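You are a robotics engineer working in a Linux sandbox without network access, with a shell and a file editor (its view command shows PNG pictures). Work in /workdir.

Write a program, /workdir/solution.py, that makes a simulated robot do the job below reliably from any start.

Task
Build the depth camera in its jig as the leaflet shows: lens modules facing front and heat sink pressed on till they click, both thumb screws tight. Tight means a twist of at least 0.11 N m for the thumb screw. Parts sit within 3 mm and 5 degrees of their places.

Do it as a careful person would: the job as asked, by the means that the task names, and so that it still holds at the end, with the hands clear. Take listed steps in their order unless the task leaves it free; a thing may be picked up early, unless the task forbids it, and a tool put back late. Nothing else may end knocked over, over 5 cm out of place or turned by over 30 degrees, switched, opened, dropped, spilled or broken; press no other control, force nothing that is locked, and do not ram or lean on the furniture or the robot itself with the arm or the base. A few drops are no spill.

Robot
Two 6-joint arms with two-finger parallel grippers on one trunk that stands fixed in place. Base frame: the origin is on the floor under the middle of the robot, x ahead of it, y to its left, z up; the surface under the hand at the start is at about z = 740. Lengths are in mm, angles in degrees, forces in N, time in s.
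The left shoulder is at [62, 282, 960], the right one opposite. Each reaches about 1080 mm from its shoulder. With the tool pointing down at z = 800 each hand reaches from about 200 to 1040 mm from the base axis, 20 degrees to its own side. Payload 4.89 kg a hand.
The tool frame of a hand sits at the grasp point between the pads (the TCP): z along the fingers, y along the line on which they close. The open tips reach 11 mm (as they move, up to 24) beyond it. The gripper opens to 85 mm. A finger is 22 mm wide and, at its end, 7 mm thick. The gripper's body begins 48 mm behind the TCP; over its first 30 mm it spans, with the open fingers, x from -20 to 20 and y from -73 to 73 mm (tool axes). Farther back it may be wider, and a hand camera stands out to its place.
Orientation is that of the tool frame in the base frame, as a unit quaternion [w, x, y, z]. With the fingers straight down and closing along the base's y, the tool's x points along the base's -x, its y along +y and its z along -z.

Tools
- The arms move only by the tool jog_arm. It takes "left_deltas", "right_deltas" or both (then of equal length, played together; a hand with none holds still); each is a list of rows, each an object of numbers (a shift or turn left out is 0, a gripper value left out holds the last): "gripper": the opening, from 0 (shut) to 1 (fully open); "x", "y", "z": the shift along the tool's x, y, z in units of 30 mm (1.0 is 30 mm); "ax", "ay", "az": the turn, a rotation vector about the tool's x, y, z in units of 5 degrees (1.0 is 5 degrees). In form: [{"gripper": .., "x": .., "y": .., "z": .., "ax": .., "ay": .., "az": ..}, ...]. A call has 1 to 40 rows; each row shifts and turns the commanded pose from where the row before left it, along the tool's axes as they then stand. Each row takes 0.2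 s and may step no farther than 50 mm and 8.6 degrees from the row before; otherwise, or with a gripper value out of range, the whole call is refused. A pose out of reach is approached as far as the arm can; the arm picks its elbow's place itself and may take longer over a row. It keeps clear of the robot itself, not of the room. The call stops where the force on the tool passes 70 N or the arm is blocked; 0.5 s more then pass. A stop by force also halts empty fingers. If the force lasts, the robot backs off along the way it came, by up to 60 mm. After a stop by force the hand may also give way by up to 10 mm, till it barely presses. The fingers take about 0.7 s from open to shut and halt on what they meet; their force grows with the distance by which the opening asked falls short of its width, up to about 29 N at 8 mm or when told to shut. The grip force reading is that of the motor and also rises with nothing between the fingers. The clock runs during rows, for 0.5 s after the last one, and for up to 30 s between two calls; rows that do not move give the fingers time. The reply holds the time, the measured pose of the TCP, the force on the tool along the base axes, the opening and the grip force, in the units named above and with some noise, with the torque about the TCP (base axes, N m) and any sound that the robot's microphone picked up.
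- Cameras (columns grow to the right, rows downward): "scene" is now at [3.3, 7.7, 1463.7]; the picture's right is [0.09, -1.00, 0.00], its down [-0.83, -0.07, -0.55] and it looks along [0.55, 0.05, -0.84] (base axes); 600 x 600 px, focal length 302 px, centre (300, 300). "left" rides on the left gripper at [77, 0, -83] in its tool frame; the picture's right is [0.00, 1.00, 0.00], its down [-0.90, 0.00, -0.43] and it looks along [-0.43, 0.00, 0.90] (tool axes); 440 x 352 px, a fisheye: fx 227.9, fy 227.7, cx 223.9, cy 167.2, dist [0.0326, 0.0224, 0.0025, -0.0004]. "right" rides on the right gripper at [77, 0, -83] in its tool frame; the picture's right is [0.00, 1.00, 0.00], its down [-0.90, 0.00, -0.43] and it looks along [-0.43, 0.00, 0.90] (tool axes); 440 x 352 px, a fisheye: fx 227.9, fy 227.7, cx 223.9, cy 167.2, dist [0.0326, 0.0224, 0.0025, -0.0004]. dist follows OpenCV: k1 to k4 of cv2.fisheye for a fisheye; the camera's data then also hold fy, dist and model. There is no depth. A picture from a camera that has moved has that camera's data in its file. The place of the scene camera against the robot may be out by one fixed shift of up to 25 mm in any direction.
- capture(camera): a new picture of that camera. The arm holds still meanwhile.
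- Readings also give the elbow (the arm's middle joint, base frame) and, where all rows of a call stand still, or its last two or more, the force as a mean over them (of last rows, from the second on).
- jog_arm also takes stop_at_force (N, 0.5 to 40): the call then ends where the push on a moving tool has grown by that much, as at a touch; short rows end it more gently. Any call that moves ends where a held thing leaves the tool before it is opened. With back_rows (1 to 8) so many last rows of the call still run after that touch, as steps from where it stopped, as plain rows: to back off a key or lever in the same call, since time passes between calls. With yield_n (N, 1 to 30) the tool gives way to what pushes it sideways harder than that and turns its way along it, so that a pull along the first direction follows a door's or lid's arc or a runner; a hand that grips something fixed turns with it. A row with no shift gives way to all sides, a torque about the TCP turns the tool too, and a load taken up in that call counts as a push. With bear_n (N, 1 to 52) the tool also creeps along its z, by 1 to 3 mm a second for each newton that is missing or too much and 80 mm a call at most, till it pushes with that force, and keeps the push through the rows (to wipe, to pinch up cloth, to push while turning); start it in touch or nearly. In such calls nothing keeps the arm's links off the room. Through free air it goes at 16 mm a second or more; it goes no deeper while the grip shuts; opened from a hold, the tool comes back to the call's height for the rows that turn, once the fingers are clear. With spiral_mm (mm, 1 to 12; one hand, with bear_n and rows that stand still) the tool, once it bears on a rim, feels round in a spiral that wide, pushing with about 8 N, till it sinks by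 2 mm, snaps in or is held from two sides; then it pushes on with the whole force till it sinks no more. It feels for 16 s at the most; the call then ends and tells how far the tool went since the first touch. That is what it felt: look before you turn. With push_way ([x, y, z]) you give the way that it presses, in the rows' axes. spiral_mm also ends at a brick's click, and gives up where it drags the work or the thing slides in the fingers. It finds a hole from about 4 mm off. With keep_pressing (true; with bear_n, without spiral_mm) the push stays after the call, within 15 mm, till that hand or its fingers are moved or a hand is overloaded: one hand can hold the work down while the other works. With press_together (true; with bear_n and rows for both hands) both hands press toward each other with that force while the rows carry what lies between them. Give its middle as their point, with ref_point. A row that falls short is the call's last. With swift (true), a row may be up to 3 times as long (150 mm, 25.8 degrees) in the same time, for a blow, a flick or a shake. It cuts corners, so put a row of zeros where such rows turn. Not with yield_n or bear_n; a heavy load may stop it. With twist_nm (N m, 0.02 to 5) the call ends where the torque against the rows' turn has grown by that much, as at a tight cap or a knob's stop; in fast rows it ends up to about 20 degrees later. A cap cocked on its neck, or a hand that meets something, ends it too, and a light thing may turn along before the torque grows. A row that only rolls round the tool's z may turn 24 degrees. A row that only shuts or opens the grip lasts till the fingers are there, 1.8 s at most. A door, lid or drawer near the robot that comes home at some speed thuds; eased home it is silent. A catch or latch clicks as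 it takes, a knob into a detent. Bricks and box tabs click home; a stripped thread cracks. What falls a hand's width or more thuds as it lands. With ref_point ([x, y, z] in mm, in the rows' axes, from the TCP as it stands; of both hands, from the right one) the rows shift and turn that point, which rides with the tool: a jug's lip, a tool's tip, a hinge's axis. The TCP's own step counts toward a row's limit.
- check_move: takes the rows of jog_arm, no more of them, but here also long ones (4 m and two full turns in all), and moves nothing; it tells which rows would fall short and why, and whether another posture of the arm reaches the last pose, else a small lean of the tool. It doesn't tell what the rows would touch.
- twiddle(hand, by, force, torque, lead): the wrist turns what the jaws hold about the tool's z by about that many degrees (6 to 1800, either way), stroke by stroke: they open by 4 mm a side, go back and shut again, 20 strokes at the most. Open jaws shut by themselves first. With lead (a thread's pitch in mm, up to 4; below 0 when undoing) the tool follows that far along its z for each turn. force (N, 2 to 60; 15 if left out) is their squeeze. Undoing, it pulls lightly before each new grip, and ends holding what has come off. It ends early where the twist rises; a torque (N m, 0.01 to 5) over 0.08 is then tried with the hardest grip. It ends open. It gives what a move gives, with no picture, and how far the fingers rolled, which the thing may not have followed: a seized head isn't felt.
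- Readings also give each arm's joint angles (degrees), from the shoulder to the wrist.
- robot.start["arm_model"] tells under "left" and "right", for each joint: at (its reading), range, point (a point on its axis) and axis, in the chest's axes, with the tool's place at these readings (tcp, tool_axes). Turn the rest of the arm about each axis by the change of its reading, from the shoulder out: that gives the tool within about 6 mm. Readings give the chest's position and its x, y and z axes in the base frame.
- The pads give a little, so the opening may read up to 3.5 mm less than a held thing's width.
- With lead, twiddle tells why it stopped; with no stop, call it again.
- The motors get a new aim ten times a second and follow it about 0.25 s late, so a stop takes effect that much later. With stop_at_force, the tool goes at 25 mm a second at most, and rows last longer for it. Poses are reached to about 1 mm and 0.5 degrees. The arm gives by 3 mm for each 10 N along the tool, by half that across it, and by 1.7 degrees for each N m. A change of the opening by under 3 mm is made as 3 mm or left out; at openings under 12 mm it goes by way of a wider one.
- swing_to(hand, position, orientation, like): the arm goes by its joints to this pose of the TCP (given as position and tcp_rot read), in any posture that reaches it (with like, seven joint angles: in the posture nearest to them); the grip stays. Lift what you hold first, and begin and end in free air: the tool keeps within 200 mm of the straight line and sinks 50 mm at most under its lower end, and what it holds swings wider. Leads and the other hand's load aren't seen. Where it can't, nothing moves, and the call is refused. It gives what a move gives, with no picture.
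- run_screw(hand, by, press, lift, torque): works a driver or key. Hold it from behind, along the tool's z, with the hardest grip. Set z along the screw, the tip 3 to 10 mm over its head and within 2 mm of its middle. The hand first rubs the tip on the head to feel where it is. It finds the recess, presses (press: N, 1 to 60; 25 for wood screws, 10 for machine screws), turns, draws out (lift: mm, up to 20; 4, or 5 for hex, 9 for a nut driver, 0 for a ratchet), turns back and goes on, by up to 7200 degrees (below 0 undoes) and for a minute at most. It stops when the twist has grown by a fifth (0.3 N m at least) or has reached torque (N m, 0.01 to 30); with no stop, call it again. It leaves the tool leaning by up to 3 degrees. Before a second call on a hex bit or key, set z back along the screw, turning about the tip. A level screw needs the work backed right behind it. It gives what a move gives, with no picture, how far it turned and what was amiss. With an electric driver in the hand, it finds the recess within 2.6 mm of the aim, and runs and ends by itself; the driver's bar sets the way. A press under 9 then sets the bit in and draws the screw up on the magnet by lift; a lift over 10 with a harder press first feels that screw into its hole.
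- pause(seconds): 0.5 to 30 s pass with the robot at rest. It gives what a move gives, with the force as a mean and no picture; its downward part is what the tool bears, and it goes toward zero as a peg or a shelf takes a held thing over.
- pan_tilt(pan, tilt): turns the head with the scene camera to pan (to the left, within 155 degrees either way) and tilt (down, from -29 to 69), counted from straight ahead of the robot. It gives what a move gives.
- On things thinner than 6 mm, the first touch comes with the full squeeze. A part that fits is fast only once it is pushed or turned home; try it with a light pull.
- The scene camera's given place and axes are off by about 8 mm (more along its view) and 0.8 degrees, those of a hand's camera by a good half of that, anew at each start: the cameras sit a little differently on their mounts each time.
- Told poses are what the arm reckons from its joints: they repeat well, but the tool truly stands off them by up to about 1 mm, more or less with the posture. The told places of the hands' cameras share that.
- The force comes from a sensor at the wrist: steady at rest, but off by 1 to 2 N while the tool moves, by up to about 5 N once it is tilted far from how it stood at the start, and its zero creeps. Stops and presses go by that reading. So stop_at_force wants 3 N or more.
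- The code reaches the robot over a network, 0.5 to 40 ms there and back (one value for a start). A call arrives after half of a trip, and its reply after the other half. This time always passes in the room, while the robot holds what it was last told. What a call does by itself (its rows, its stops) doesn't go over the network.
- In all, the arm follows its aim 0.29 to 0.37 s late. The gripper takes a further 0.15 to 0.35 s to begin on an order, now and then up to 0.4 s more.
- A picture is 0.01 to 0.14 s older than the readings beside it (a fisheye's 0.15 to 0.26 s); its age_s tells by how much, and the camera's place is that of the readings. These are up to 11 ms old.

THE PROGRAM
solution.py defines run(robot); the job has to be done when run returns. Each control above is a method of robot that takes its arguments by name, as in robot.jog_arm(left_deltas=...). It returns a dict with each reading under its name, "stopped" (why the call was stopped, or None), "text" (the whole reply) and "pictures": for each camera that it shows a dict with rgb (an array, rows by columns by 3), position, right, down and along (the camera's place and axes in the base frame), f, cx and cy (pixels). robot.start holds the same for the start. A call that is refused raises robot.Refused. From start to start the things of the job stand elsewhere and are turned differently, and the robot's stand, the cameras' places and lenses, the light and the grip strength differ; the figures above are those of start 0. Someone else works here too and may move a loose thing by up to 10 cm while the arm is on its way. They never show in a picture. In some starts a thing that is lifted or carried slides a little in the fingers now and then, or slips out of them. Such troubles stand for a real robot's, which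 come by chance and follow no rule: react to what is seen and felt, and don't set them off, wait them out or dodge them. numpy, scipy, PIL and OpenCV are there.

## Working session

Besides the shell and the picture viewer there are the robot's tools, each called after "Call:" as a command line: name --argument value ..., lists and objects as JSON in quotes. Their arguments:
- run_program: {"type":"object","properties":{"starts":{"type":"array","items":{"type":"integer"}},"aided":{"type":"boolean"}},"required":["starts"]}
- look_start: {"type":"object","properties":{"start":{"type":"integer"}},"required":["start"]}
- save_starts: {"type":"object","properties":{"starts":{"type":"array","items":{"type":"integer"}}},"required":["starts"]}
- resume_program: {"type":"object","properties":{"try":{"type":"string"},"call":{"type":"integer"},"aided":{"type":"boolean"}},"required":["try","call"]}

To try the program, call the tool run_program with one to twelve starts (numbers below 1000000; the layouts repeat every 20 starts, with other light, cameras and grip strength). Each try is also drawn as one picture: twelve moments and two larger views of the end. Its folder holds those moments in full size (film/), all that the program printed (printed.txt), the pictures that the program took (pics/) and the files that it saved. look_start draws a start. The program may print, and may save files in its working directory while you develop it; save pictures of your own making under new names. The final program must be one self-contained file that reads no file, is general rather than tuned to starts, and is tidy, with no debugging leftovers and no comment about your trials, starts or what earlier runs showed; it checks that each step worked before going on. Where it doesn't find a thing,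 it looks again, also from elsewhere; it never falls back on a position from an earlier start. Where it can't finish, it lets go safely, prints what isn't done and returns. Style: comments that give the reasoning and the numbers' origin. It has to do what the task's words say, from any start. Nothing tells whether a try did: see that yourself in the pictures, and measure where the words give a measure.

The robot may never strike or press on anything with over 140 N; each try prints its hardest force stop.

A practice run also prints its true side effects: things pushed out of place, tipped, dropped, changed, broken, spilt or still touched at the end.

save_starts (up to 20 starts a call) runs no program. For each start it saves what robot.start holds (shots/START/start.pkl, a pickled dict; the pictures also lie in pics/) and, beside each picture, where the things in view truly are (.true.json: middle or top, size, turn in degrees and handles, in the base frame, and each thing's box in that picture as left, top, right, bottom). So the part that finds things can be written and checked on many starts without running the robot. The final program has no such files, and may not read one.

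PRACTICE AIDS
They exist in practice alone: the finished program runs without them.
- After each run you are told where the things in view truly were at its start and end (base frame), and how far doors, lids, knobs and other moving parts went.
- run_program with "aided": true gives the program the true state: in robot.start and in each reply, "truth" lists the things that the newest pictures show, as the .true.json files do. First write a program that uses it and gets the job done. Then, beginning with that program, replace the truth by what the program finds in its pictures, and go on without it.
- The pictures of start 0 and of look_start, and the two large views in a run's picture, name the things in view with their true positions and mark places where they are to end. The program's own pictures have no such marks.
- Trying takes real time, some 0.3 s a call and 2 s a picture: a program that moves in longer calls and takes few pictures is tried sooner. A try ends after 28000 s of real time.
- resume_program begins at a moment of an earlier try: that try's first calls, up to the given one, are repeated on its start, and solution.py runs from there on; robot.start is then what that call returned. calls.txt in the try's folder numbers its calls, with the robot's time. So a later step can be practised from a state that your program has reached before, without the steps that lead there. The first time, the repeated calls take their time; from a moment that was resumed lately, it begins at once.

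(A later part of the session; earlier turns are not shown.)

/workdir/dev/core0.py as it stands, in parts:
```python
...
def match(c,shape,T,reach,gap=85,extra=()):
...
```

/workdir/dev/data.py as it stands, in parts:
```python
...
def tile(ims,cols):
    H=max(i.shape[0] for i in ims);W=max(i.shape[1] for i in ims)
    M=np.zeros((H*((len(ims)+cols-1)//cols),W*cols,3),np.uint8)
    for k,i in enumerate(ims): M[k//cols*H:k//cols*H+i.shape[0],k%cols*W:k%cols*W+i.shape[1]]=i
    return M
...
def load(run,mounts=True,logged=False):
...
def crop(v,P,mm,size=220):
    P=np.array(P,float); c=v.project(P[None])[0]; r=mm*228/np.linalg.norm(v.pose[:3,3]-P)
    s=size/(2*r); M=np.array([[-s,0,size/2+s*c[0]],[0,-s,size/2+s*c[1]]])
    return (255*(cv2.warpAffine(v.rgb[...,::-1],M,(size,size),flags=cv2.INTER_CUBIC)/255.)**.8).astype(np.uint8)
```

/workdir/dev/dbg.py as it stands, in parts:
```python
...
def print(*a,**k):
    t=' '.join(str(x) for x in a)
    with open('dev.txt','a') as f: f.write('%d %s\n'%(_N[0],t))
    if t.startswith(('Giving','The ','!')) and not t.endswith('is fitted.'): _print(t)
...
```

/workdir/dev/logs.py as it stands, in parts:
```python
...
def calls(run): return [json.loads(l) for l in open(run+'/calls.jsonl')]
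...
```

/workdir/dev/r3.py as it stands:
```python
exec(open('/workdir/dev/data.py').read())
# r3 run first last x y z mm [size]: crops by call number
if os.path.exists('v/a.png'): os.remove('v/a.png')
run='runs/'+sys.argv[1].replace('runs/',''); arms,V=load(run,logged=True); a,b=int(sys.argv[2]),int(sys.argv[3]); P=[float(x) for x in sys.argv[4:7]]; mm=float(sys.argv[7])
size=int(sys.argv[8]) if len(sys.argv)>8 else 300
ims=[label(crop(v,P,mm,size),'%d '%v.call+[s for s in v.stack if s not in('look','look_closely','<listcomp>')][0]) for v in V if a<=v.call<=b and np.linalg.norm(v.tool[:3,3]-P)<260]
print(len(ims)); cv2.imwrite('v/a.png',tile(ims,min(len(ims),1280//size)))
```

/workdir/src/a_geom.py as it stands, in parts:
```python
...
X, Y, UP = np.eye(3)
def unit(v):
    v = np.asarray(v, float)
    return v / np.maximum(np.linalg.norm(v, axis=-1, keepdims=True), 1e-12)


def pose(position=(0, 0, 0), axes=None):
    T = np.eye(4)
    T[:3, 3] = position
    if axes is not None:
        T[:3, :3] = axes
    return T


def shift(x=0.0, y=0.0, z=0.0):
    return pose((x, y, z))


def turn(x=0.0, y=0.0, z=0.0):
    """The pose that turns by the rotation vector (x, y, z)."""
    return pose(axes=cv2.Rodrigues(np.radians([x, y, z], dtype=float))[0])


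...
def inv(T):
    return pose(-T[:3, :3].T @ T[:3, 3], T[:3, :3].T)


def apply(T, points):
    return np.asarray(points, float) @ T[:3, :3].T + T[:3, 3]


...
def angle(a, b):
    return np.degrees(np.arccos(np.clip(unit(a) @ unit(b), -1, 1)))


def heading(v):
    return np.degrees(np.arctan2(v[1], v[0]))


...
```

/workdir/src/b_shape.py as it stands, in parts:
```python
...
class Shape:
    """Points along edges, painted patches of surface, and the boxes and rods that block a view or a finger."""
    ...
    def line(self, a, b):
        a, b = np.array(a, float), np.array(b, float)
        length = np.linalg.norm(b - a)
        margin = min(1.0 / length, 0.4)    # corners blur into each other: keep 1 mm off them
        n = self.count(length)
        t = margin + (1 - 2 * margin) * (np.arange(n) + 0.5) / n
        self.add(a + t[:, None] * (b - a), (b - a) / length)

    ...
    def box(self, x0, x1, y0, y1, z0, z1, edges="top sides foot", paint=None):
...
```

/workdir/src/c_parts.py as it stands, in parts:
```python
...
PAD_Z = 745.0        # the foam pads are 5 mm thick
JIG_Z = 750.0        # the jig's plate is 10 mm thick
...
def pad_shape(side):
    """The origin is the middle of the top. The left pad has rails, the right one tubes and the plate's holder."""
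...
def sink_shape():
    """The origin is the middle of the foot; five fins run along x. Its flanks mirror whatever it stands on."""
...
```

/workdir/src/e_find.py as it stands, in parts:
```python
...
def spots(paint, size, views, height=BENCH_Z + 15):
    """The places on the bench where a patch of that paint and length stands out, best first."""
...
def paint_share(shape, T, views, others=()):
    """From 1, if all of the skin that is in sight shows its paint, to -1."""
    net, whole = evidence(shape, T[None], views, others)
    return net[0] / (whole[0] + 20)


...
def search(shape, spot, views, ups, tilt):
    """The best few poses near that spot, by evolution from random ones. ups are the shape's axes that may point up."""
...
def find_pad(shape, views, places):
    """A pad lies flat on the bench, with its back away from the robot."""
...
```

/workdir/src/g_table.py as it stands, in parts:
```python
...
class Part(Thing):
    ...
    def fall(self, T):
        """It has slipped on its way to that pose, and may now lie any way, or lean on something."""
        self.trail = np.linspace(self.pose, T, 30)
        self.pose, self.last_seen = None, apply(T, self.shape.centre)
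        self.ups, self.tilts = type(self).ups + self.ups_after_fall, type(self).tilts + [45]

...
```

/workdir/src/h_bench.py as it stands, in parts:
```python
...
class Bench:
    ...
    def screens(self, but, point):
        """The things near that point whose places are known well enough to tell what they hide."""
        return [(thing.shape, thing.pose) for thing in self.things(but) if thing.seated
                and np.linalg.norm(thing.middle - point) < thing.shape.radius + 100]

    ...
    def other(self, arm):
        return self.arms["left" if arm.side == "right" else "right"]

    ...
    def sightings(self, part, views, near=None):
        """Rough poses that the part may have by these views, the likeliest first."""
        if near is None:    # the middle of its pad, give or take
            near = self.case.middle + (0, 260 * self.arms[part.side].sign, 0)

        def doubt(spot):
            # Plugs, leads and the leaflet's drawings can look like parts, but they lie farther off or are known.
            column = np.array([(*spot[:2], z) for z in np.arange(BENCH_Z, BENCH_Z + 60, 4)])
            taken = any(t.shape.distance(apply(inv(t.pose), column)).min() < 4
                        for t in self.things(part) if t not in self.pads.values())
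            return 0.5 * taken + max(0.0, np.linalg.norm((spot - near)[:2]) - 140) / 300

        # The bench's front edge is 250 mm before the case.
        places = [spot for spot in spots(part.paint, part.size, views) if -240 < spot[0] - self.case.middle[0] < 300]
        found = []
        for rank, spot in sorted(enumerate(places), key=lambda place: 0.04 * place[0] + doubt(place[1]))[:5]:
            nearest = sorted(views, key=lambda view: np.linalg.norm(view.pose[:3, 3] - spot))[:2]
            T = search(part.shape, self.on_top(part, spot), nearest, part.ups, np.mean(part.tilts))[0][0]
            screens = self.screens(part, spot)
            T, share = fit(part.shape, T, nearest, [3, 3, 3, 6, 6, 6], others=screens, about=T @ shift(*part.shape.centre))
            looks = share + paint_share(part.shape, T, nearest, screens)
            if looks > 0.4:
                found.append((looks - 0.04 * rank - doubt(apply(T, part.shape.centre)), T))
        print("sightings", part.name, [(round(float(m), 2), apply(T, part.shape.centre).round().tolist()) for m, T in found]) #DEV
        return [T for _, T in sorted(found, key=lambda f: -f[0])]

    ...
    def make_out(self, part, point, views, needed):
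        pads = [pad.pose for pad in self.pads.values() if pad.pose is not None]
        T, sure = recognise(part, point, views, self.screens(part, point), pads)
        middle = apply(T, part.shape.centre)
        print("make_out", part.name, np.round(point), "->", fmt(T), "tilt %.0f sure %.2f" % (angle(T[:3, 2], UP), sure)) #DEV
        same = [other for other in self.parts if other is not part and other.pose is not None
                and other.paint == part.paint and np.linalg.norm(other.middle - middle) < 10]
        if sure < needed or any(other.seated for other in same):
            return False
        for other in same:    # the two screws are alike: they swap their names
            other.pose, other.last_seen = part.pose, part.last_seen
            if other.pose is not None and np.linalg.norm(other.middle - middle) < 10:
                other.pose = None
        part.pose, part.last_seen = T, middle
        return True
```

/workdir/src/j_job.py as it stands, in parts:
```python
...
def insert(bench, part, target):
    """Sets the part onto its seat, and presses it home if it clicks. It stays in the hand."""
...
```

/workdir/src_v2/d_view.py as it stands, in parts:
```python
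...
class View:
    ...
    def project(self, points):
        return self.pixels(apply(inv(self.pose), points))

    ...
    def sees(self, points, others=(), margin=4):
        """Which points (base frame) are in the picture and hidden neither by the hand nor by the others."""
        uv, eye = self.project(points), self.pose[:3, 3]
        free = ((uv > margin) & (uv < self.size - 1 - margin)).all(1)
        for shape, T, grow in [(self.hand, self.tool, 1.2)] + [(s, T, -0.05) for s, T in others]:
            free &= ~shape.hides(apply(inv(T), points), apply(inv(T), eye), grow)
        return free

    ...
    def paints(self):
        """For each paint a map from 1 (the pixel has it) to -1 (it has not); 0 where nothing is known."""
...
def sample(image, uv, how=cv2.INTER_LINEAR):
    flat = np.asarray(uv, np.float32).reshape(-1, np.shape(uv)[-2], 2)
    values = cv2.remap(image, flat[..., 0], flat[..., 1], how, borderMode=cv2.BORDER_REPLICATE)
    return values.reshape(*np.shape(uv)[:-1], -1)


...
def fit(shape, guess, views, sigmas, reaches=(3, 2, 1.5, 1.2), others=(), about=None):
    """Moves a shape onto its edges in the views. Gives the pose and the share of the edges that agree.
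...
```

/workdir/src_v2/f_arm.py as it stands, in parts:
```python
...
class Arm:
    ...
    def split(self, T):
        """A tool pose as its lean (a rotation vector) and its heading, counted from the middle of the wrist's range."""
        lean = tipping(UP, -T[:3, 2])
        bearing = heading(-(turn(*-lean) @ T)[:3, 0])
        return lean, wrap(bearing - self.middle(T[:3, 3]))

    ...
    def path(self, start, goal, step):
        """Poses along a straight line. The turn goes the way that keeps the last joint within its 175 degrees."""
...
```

View /workdir/v/a.png

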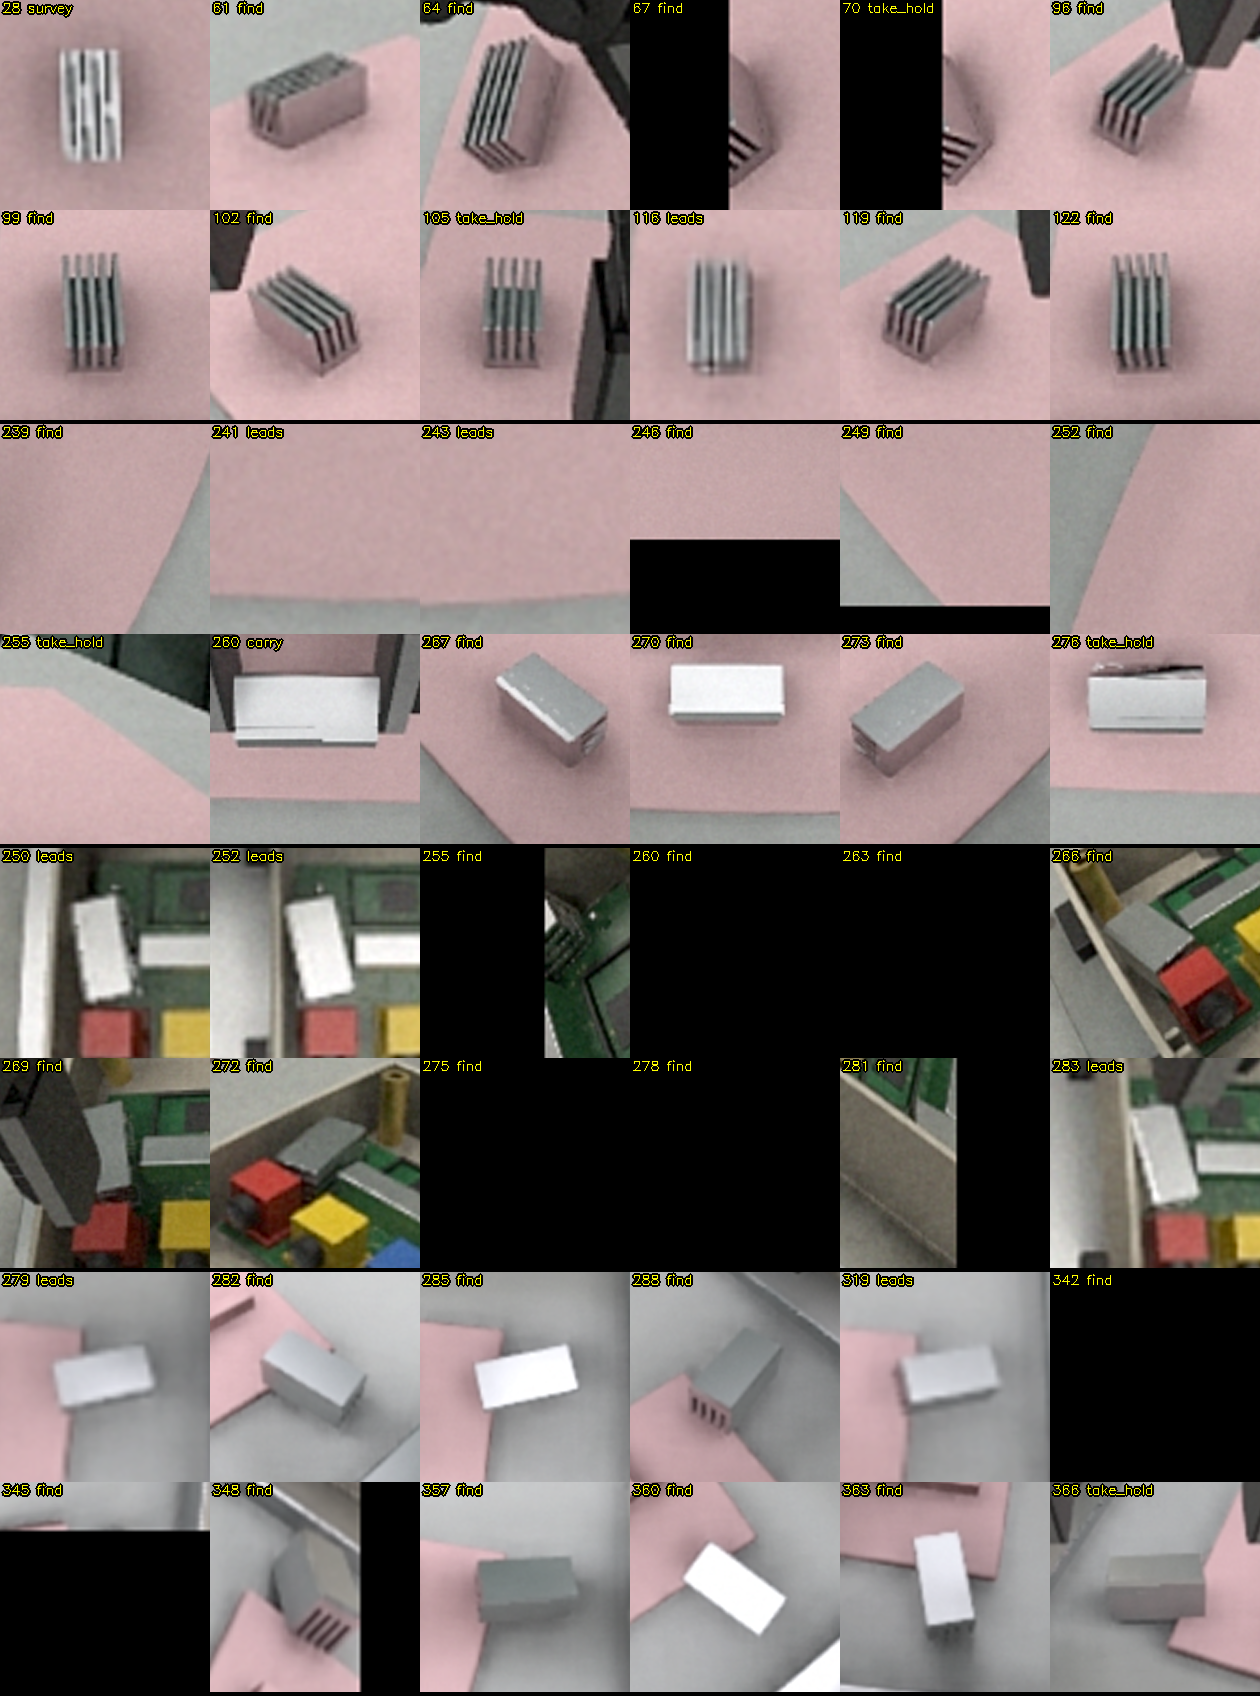

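```bash
cd /workdir && for s in 56 63; do echo "== $s"; grep "cover" runs/020_start$s/dev.txt | cut -c1-200 | head -14; done; python3 - <<'E'
import json
for s in (56,63):
    last=None
    for n,l in enumerate(open(f'/workdir/runs/020_start{s}/calls.jsonl')):
        c=json.loads(l)
        for t in c.get('truth',[]) or []:
            if t['name']=='camera cover':
                k=(tuple(round(x) for x in t['centre']),round(t['yaw']),round(t['tilt']))
                if k!=last: print(s,n+1,k)
                last=k
E
```

```text
== 56
28 sightings cover [(1.75, [679.0, -115.0, 754.0])]
359 make_out cover [ 679. -115.  754.] -> [679.12, -115.33, 752.0] [-0.0, -0.0, 145.0] tilt 0 sure 0.87
382 make_out cover [ 679. -115.  754.] -> [679.31, -115.34, 752.0] [-0.0, -0.0, 144.99] tilt 0 sure 0.83
440 make_out cover [ 679. -115.  754.] -> [679.29, -115.58, 752.0] [-0.0, 0.0, 144.98] tilt 0 sure 0.85
441 plan cover cost 7 open 29.5 seat pick [680.44, -113.94, 778.96] [159.67, 83.09, -0.0] lean 0 roll -140 end [693.04, 80.66, 816.96] [0.23, -180.0, -0.0] lean 0 roll -29 room 9.4
443 hover cover [-0.16, 0.15, 0.0] [-0.0, 0.0, 0.12] share 0.83 paint 0.88
450 The cover: DROP row 14.
454 sightings cover [(0.63, [703.0, 29.0, 751.0])]
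463 make_out cover [703.  29. 751.] -> [698.64, 26.91, 749.0] [0.0, 0.0, 50.95] tilt 0 sure 0.17
467 sightings cover [(0.61, [691.0, 26.0, 773.0])]
476 make_out cover [691.  26. 773.] -> [706.4, 29.3, 749.0] [0.0, -0.0, 144.23] tilt 0 sure 0.12
481 sightings cover [(0.61, [694.0, 18.0, 781.0]), (-0.72, [867.0, 314.0, 754.0])]
491 make_out cover [694.  18. 781.] -> [693.92, 22.51, 745.02] [-0.0, -0.0, 56.73] tilt 0 sure 0.12
501 make_out cover [867. 314. 754.] -> [934.14, 305.64, 750.94] [-0.0, 0.01, -2.48] tilt 0 sure 0.18
== 63
28 sightings cover [(1.38, [509.0, -225.0, 753.0]), (0.48, [752.0, -159.0, 775.0])]
272 make_out cover [ 509. -225.  753.] -> [509.83, -225.08, 752.0] [-0.0, -0.0, -51.73] tilt 0 sure 0.72
295 make_out cover [ 510. -225.  754.] -> [509.48, -224.96, 752.01] [-0.0, 0.01, -51.58] tilt 0 sure 0.60
334 make_out cover [ 509. -225.  754.] -> [509.82, -224.82, 752.01] [-0.0, 0.01, -51.69] tilt 0 sure 0.69
335 plan cover cost 2 open 29.5 seat pick [508.25, -226.06, 778.96] [59.06, -170.03, -0.0] lean 0 roll 31 end [542.8, -19.59, 816.96] [0.03, 180.0, 0.0] lean 0 roll -27 room 9.4
337 hover cover [0.04, 0.18, -0.01] [0.0, 0.0, -0.01] share 0.78 paint 0.81
344 The cover: DROP row 6.
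348 sightings cover [(0.7, [540.0, -98.0, 750.0]), (0.68, [804.0, -52.0, 767.0]), (0.46, [789.0, 66.0, 791.0]), (0.58, [765.0, -224.0, 756.0])]
357 make_out cover [540. -98. 750.] -> [542.06, -97.21, 750.06] [-0.0, 0.0, -91.16] tilt 0 sure 0.22
362 The cover: the right arm stopped: stopped in row 8 (right hand): the force on the tool passed its limit at 74 N (the readings are from after the stop); the commanded pose is now the measured one.
366 sightings cover [(0.69, [540.0, -98.0, 750.0]), (0.79, [788.0, -235.0, 777.0])]
375 make_out cover [ 788. -235.  777.] -> [824.62, -189.46, 747.0] [-0.0, 0.0, 36.42] tilt 0 sure 0.09
384 make_out cover [540. -98. 750.] -> [541.67, -97.24, 749.78] [0.0, -0.0, 89.91] tilt 0 sure 0.23
388 sightings cover [(0.39, [797.0, -153.0, 774.0]), (1.29, [541.0, -106.0, 773.0])]
56 1 ((679, -116, 755), 145, 0)
56 446 ((679, -116, 765), 145, 0)
56 447 ((691, 21, 790), -130, 30)
56 448 ((691, 19, 789), -132, 29)
63 1 ((510, -225, 755), -52, 0)
63 340 ((510, -225, 764), -52, 0)
63 341 ((541, -107, 773), -90, 31)
63 403 ((541, -107, 783), -90, 31)
63 404 ((544, -20, 823), -90, 1)
63 406 ((544, -20, 807), -90, 0)
63 407 ((545, -19, 793), -90, 0)
63 762 ((545, -20, 793), -89, 0)
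```

```bash
cd /workdir && python3 dev/r3.py 020_start56 451 480 691 19 789 130 315 && cp v/a.png v/s56.png && python3 dev/r3.py 020_start63 345 358 541 -107 773 130 315 && cp v/a.png v/s63.png ; python3 - <<'E'
import cv2,numpy as np
ims=[cv2.imread(f'/workdir/v/{n}.png') for n in('s56','s63')]
W=max(i.shape[1] for i in ims)
cv2.imwrite('/workdir/v/a.png',np.vstack([np.pad(i[:h],((0,4),(0,W-i.shape[1]),(0,0))) for i,h in zip(ims,(630,315))]))
E
```

```text
9
5
```

View /workdir/v/a.png

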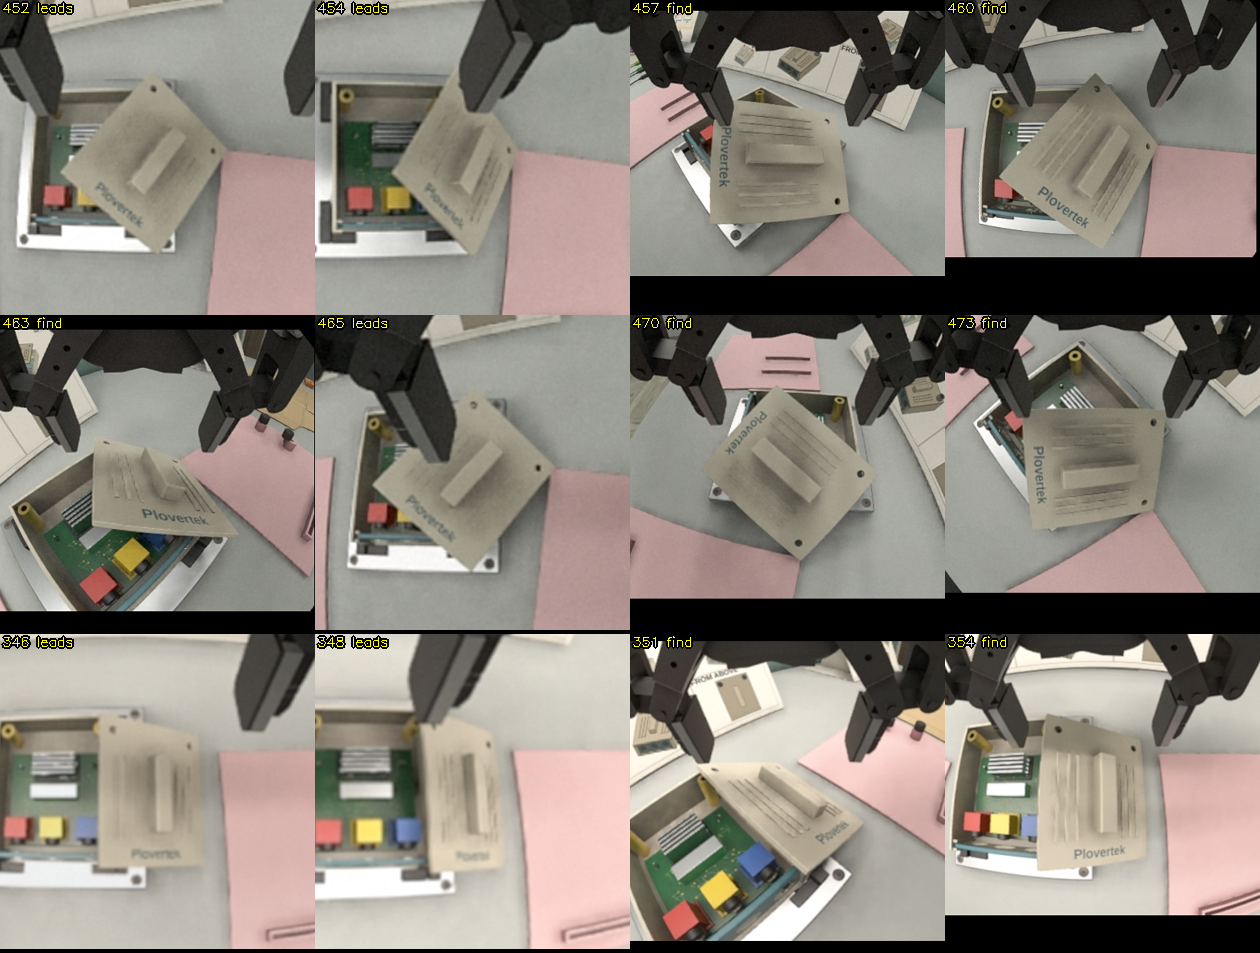

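```bash
cd /workdir && cat dev/logs.py | head -30; cat dev/c8.sh; cat > dev/h0.py <<'E'
# builds dev/H/<run>.pkl: bench state and the recognition / sighting cases of aided runs
exec(open('/workdir/dev/data.py').read())
import re,ast
os.makedirs('dev/H',exist_ok=True)
for run in sys.argv[1:]:
    name=os.path.basename(run)
    if os.path.exists(f'dev/H/{name}.pkl'): continue
    arms,V=load(run,logged=True); L=[l.rstrip('\n').split(' ',1) for l in open(run+'/dev.txt') if l[:1].isdigit()]
    m=[re.match(r'right calib (\[.*?\]) (\[.*?\]) ([\d.]+)',t) for n,t in L]; m=[x for x in m if x and float(x[3])>.45][0]
    p,r=ast.literal_eval(m[1]),ast.literal_eval(m[2]); case=pose(p)@turn(*r); case=shift(*case[:2,3],JIG_Z)@turn(z=heading(case[:3,0]))
    pads={}
    for side in arms:
        own=[v for v in V if v.arm.side==side and 'survey' in v.stack and 'calibrate' not in v.stack]
        beside=[q for q in spots('pink',200,own) if arms[side].sign*(q-case[:3,3])[1]>0]
        T,share=find_pad(pad_shape(side),own,beside[:1]); pads[side]=shift(z=PAD_Z-T[2,3])@T
    pickle.dump(dict(case=case,pads=pads),open(f'dev/H/{name}.pkl','wb')); print(name,flush=True)
E
(python3 dev/h0.py runs/016_* &) ; python3 dev/h0.py runs/020_* | tail -1; sleep 20; ls dev/H | wc -l
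```

```text
import json,glob,sys,numpy as np,cv2
def calls(run): return [json.loads(l) for l in open(run+'/calls.jsonl')]
def caps(run):
    C=[c for c in calls(run) if c['control']=='capture']
    F=[f for f in sorted(glob.glob(run+'/pics/*.png'),key=lambda f:int(f.split('/')[-1].split('_')[0])) if not f.split('/')[-1].startswith('000_')]
    return list(zip(C,F[len(F)-len(C):]))
export OMP_NUM_THREADS=1 OPENBLAS_NUM_THREADS=1; cd /workdir; (python3 dev/c8.py 'range(0,10)' $1 > /tmp/a.txt 2>&1 & python3 dev/c8.py 'range(10,20)' $1 > /tmp/b.txt 2>&1; wait); cat /tmp/a.txt /tmp/b.txt > /tmp/c.txt; python3 - <<'EOF2'
import re,numpy as np,collections
D=collections.defaultdict(list)
for l in open('/tmp/c.txt'):
    m=re.match(r'(\d+) (.{12}) d \[(.*)\] yaw (\S+) tilt (\S+)/(\S+) z (\S+) sure (\S+) (\S+)s',l)
    if not m: print(l); continue
    k=m[2].strip(); k='lens' if 'lens' in k else k; d=[float(x) for x in m[3].split()]; yaw=float(m[4]); 
    if k in('heat sink',): yaw=(yaw+90)%180-90
    if 'thumb' in k: yaw=0
    row=d+[yaw,float(m[5])-float(m[6]),float(m[8]),float(m[9])]; D[k].append(row)
    if abs(row[3])>2.5 or abs(row[4])>2.5 or row[5]<.45 or np.hypot(*d[:2])>2.5: print(l.strip())
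for k,v in D.items(): v=np.array(v); print(k,len(v),np.median(v,0).round(2),(1.5*np.median(abs(v-np.median(v,0)),0)).round(2))
EOF2
016_start40
016_start41
016_start42
016_start43
016_start44
016_start45
016_start46
016_start47
016_start48
016_start49
016_start50
016_start51
020_start63
24
```

```bash
cd /workdir && cat > /tmp/g.py <<'E'
exec(open('/workdir/dev/data.py').read())
import re,ast
s=Shape(0.7); s.box(-17.9,17.9,-9,9,0,17.7,"top sides foot")
for y in np.arange(-7.1,8,2.03):
    for x in(-17.9,17.9): s.line((x,y,4),(x,y,17.7))
for x in(-17.9,17.9): s.line((x,-9,4),(x,9,4))
ims=[]
for run in('020_start54','020_start60','020_start52','016_start41','016_start42'):
    arms,V=load('runs/'+run,logged=True)
    for l in open(f'runs/{run}/dev.txt'):
        m=re.match(r'(\d+) make_out heat sink .*-> (\[.*?\]) (\[.*?\]) tilt 0 sure 0.[78]',l)
        if m: T=pose(ast.literal_eval(m[2]))@turn(*ast.literal_eval(m[3])); break
    best=[]
    for v in V:
        if v.call>int(m[1])+30 or not any(t['name']=='heat sink' and np.linalg.norm(np.array(t['centre'])-apply(T,(0,0,9)))<2 for t in v.truth): continue
        e=apply(inv(T),v.pose[:3,3]); k=np.sign(e[0]); 
        if v.sees(apply(T,[(k*18.5,0,9)]))[0]: best.append((abs(unit(e)[0])/np.linalg.norm(e),v,k))
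    best.sort(key=lambda b:-b[0])
    for _,v,k in best[:1]:
        T2,_=fit(sink_shape(),T,[v],[1,1,.01,.01,.01,.5])
        g=np.stack(np.meshgrid(np.arange(-12,12,.1),np.arange(21,-3,-.1)),-1); P=np.concatenate([np.full(g.shape[:2]+(1,),k*17.9),g],-1)
        im=sample(v.rgb,v.project(apply(T2,P)),cv2.INTER_CUBIC)[...,::-1].copy()
        for z in(0,4,17.7): cv2.line(im,(0,int((21-z)*10)),(15,int((21-z)*10)),(0,255,0),1)
        ims.append(im)
cv2.imwrite('v/a.png',tile(ims,5))
E
python3 /tmp/g.py
```

```text
(no output)
```

View /workdir/v/a.png

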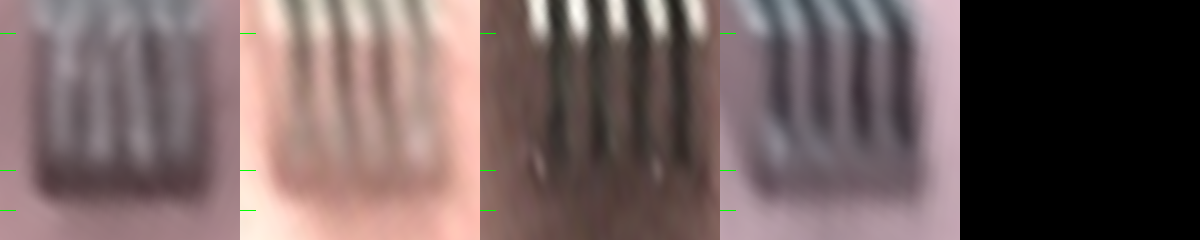

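```bash
cd /workdir && cp -r src src_v3 && cat > dev/h1.py <<'E'
# h1.py <kind rec|see> <part regex> <shard> <nshards> [run regex] [call]: recognition / sighting regression on the aided runs
exec(open('/workdir/dev/data.py').read())
import re,ast
TRUE={Board:'circuit board',Lens:'lens module',Sink:'heat sink',Plate:'face plate',Cover:'camera cover',Screw:'thumb screw'}
class Rb: start=pickle.load(open('/workdir/shots/0/start.pkl','rb'))
_p=print
def state(run,L,call):
    H=pickle.load(open(f'dev/H/{run}.pkl','rb')); b=Bench(Rb); b.case.pose=H['case']
    for k in b.pads: b.pads[k].pose=H['pads'][k]
    P={p.name:p for p in b.parts}
    for p in b.parts: p.fell=False
    for n,t in L:
        if n>=call: break
        m=re.match(r'The (.*) is fitted',t)
        if m: p=P[m[1]]; p.pose=p.home; p.seated=True
        m=re.match(r'The (.*?): .*(DROP|left the tool|slipped)',t)
        if m:
            p=P[m[1]]; p.fell=n; was=p.pose if p.pose is not None else p.home; p.pose=was; p.fall(was)
        m=re.match(r'make_out (.*?) \[.*-> (\[.*?\]) (\[.*?\]) tilt \d+ sure ([\d.]+)',t)
        if m and float(m[4])>=P[m[1]].sure: P[m[1]].pose=pose(ast.literal_eval(m[2]))@turn(*ast.literal_eval(m[3]))
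    return b,P
def truth(views,part):
    tr={tuple(t['centre']):t for v in views for t in v.truth if t['name']==TRUE[type(part)]}
    return list(tr.values())
def cases(kind,pat,runs):
    for run in runs:
        L=[(int(l.split(' ',1)[0]),l.rstrip('\n').split(' ',1)[1]) for l in open(f'runs/{run}/dev.txt') if re.match(r'\d+ ',l)]; V=None
        for n,t in L:
            m=re.match(r'make_out (.*?) \[(.*?)\]' if kind=='rec' else r'sightings (.*?) \[()',t)
            if not m or not re.search(pat,m[1]): continue
            if kind=='rec' and [x for k,x in L if k==n and x.startswith('make_out')][0]!=t: continue
            if V is None: V=load('runs/'+run,logged=True)[1]
            if kind=='rec': views=[v for v in V if v.call<=n][-3:]
            elif n<45 and not any(k<n and x.startswith('make_out') for k,x in L): views=[v for v in V if 'survey' in v.stack and 'calibrate' not in v.stack]
            else:
                views=[]
                for v in [v for v in V if v.call<=n][::-1]:
                    if 'leads' not in v.stack or any(v.call<=k<n and x.startswith('sightings') for k,x in L): break
                    views.insert(0,v)
            b,P=state(run,L,n); yield run,n,b,P[m[1]],views,(np.array([float(x) for x in m[2].split()]) if kind=='rec' else None),V,L
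if __name__=='__main__' and sys.argv[0].endswith('h1.py'):
  kind,pat,k,N=sys.argv[1],sys.argv[2],int(sys.argv[3]),int(sys.argv[4])
  runs=[r[:-4] for r in sorted(os.listdir('dev/H')) if re.search(sys.argv[5] if len(sys.argv)>5 else '.',r)][k::N]
  for run,n,b,part,views,point,V,L in cases(kind,pat,runs):
    if len(sys.argv)>6 and not eval(sys.argv[6]): continue
    t0=time.time(); print=lambda *a:None
    if kind=='rec':
        tr=[t for t in truth(views,part) if np.linalg.norm((t['centre']-point)[:2])<part.shape.radius+12]
        part.pose=None if part.fell else part.pose
        b.make_out(part,point,views,-1); T=LASTT; sure=LASTS; c=apply(T,part.shape.centre); tilt=angle(T[:3,2],UP)
        if tr:
            t=min(tr,key=lambda t:np.linalg.norm(t['centre']-c)); d=c-t['centre']; dt=tilt-t['tilt']
            if isinstance(part,Plate): dt=min(dt,180-tilt-t['tilt'],key=abs)
            good=np.linalg.norm(d)<(4.5 if isinstance(part,(Screw,Lens,Cover)) else 3) and abs(dt)<(12 if isinstance(part,Screw) else 7)
            res=('ok' if sure>=part.sure else 'LOW') if good else ('WRONG' if sure>=part.sure else 'MISS')
            _p(res,run,n,part.name,'F' if part.fell else '-','true',np.round(t['centre']).astype(int).tolist(),'tilt %.0f/%.0f'%(tilt,t['tilt']),'d',d.round(1).tolist(),'sure %.2f paint %.2f %.0fs'%(sure,LASTP,time.time()-t0),flush=True)
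        else: _p('FALSE' if sure>=part.sure-.1 else 'none',run,n,part.name,np.round(point).tolist(),'sure %.2f paint %.2f %.0fs'%(sure,LASTP,time.time()-t0),flush=True)
    else:
        tr=truth(views,part); part.pose=None; near=None
        if len(views)==2 and part.fell and not any(part.fell<k<n and x.startswith('sightings') for k,x in L):
            C=calls('runs/'+run); near=np.array(C[part.fell-2][part.side+'_position']) if part.side+'_position' in C[part.fell-2] else None
        elif n<45:
            for o in b.parts:
                if isinstance(part,Sink) and o is not part: o.pose=next(iter(b.sightings(o,views)),None) if isinstance(o,Board) else None
        S=b.sightings(part,views,near); c=[apply(T,part.shape.centre) for T in S]
        tr=[t for t in tr if not any(o.seated and np.linalg.norm(o.middle-t['centre'])<6 for o in b.parts if type(o) is type(part))]
        d=[min([np.linalg.norm(x-t['centre']) for t in tr],default=999) for x in c]
        rank=next((i for i,x in enumerate(d) if x<max(13,part.shape.radius*.4)),None)
        _p('unseen' if not tr else 'ok' if rank==0 else 'LATE' if rank is not None and rank<3 else 'MISS',run,n,part.name,'F' if part.fell else '-',len(views),'near' if near is not None else '',[np.round(t['centre']).astype(int).tolist() for t in tr],'cx %.0f'%b.case.pose[0,3],[(round(m,2),round(x)) for m,x in zip(LASTM,d)],'%.0fs'%(time.time()-t0),flush=True)
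E
cat > dev/h1.sh <<'E'
#!/bin/bash
# h1.sh kind pattern [run regex] [condition]
export OMP_NUM_THREADS=1 OPENBLAS_NUM_THREADS=1; cd /workdir
python3 dev/h1.py $1 "$2" 0 2 "${3:-.}" "${4:-1}" > /tmp/a.txt 2>&1 & python3 dev/h1.py $1 "$2" 1 2 "${3:-.}" "${4:-1}" > /tmp/b.txt 2>&1; wait
cat /tmp/a.txt /tmp/b.txt | sort -k2,2 -k3,3n > /tmp/c.txt; grep -v "^ok\|^none\|^unseen" /tmp/c.txt | cut -c1-190; cut -d' ' -f1 /tmp/c.txt | sort | uniq -c | tr '\n' ' '
E
chmod +x dev/h1.sh
python3 - <<'E'
import re
def sub(f,a,b,n=1):
    s=open(f).read(); assert a in s,(f,a); open(f,'w').write(s.replace(a,b,n))
f='/workdir/src/h_bench.py'
sub(f,"""        same = [other for other in self.parts if other is not part and other.pose is not None
""","""        global LASTT, LASTS, LASTP; LASTT, LASTS, LASTP = T, sure, paint_share(part.shape, T, views, self.screens(part, point)) #DEV
        same = [other for other in self.parts if other is not part and other.pose is not None
""")
sub(f,"""        return [T for _, T in sorted(found, key=lambda f: -f[0])]""","""        global LASTM; LASTM = sorted([float(m) for m, _ in found], reverse=True) #DEV
        return [T for _, T in sorted(found, key=lambda f: -f[0])]""")
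E
time dev/h1.sh rec "heat sink"; cp /tmp/c.txt /tmp/sink_old.txt
```

```text
MISS 016_start41 170 heat sink - true [636, 357, 754] tilt 73/0 d [1.9, 0.9, -2.7] sure 0.02 paint 0.32 2s
MISS 020_start54 327 heat sink F true [643, 64, 769] tilt 0/90 d [-0.1, -1.0, 0.2] sure 0.39 paint 0.80 10s
MISS 020_start54 409 heat sink F true [643, 64, 769] tilt 0/90 d [-0.2, -0.9, 0.5] sure 0.29 paint 0.64 8s
LOW 020_start55 239 heat sink - true [706, 329, 754] tilt 0/0 d [-0.4, 0.1, -0.1] sure 0.55 paint 0.84 2s
MISS 020_start55 308 heat sink F true [605, 280, 754] tilt 180/90 d [-0.5, -0.9, 1.5] sure 0.57 paint 0.65 7s
MISS 020_start55 347 heat sink F true [605, 280, 754] tilt 180/90 d [-0.2, -0.8, -0.1] sure 0.51 paint 0.74 8s
MISS 020_start55 378 heat sink F true [605, 280, 754] tilt 0/90 d [-0.6, -0.7, -0.1] sure 0.38 paint 0.75 8s
FALSE 020_start55 400 heat sink [919.0, 207.0, 759.0] sure 0.70 paint 0.60 7s
MISS 020_start55 454 heat sink F true [605, 280, 754] tilt 0/90 d [-0.3, -0.4, -0.1] sure 0.39 paint 0.80 15s
FALSE 020_start55 498 heat sink [745.0, -19.0, 778.0] sure 0.53 paint 0.33 9s
MISS 020_start60 288 heat sink F true [709, 149, 752] tilt 118/170 d [2.8, -0.4, 4.6] sure 0.46 paint 0.24 9s
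MISS 020_start60 363 heat sink F true [709, 149, 752] tilt 180/170 d [-0.3, 0.7, 0.4] sure 0.26 paint 0.71 11s
MISS 020_start60 376 heat sink F true [709, 149, 752] tilt 118/170 d [2.4, 1.5, 5.6] sure 0.00 paint 0.15 8s
FALSE 020_start60 414 heat sink [876.0, 4.0, 754.0] sure 0.57 paint 0.30 7s
MISS 020_start60 460 heat sink F true [709, 149, 752] tilt 0/170 d [-2.1, -0.4, 1.8] sure 0.21 paint 0.70 13s
MISS 020_start60 520 heat sink F true [709, 149, 752] tilt 97/170 d [-2.9, 0.0, 1.2] sure 0.48 paint 0.51 8s
MISS 020_start60 543 heat sink F true [709, 149, 752] tilt 96/170 d [-1.4, -0.2, 12.3] sure 0.15 paint 0.51 9s
      3 FALSE       1 LOW      13 MISS      44 none      32 ok 
real	6m35.251s
user	9m23.414s
sys	0m4.738s
```

```bash
cd /workdir && cat > /tmp/g.py <<'E'
exec(open('/workdir/dev/data.py').read())
ims=[]
for run,calls_,P in(('020_start55',(233,236,239,298),None),('020_start60',(282,285,288,357,366),(709,149,752)),('020_start54',(321,324,327),(643,64,769))):
    arms,V=load('runs/'+run,logged=True)
    for v in V:
        if v.call not in calls_: continue
        Q=P or ((706,329,754) if v.call<250 else (605,280,754))
        colour=cv2.GaussianBlur(v.rgb.astype(np.float32),(0,0),0.8)/np.float32(v.arm.white)
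        logs=np.log(colour+.1)
        rip=np.sqrt(cv2.GaussianBlur(((logs-cv2.GaussianBlur(logs,(0,0),1.6))**2).mean(2),(0,0),1.3))
        print(run,v.call,np.percentile(rip,[10,25,50]).round(4))
        a=crop(v,Q,35,105); rgb=v.rgb; fins=v.paints['fins']
        v.rgb=np.uint8(np.clip(rip/.06,0,1)*255)[...,None].repeat(3,2); b=crop(v,Q,35,105)
        v.rgb=np.uint8((fins+1)*127)[...,None].repeat(3,2); c=crop(v,Q,35,105)
        ims.append(np.vstack([a,b,c]))
cv2.imwrite('v/a.png',tile(ims,12))
E
python3 /tmp/g.py
```

```text
020_start55 233 [0.0039 0.0047 0.0064]
020_start55 236 [0.0039 0.0046 0.0059]
020_start55 239 [0.0037 0.0044 0.0058]
020_start55 298 [0.0045 0.0058 0.0091]
020_start60 282 [0.0015 0.0023 0.0094]
020_start60 285 [0.0014 0.0019 0.0068]
020_start60 288 [0.0015 0.002  0.0067]
020_start60 357 [0.0014 0.0019 0.0071]
020_start60 366 [0.0015 0.002  0.0058]
020_start54 321 [0.0056 0.0073 0.0224]
020_start54 324 [0.0054 0.0069 0.0179]
020_start54 327 [0.0051 0.0065 0.0211]
```

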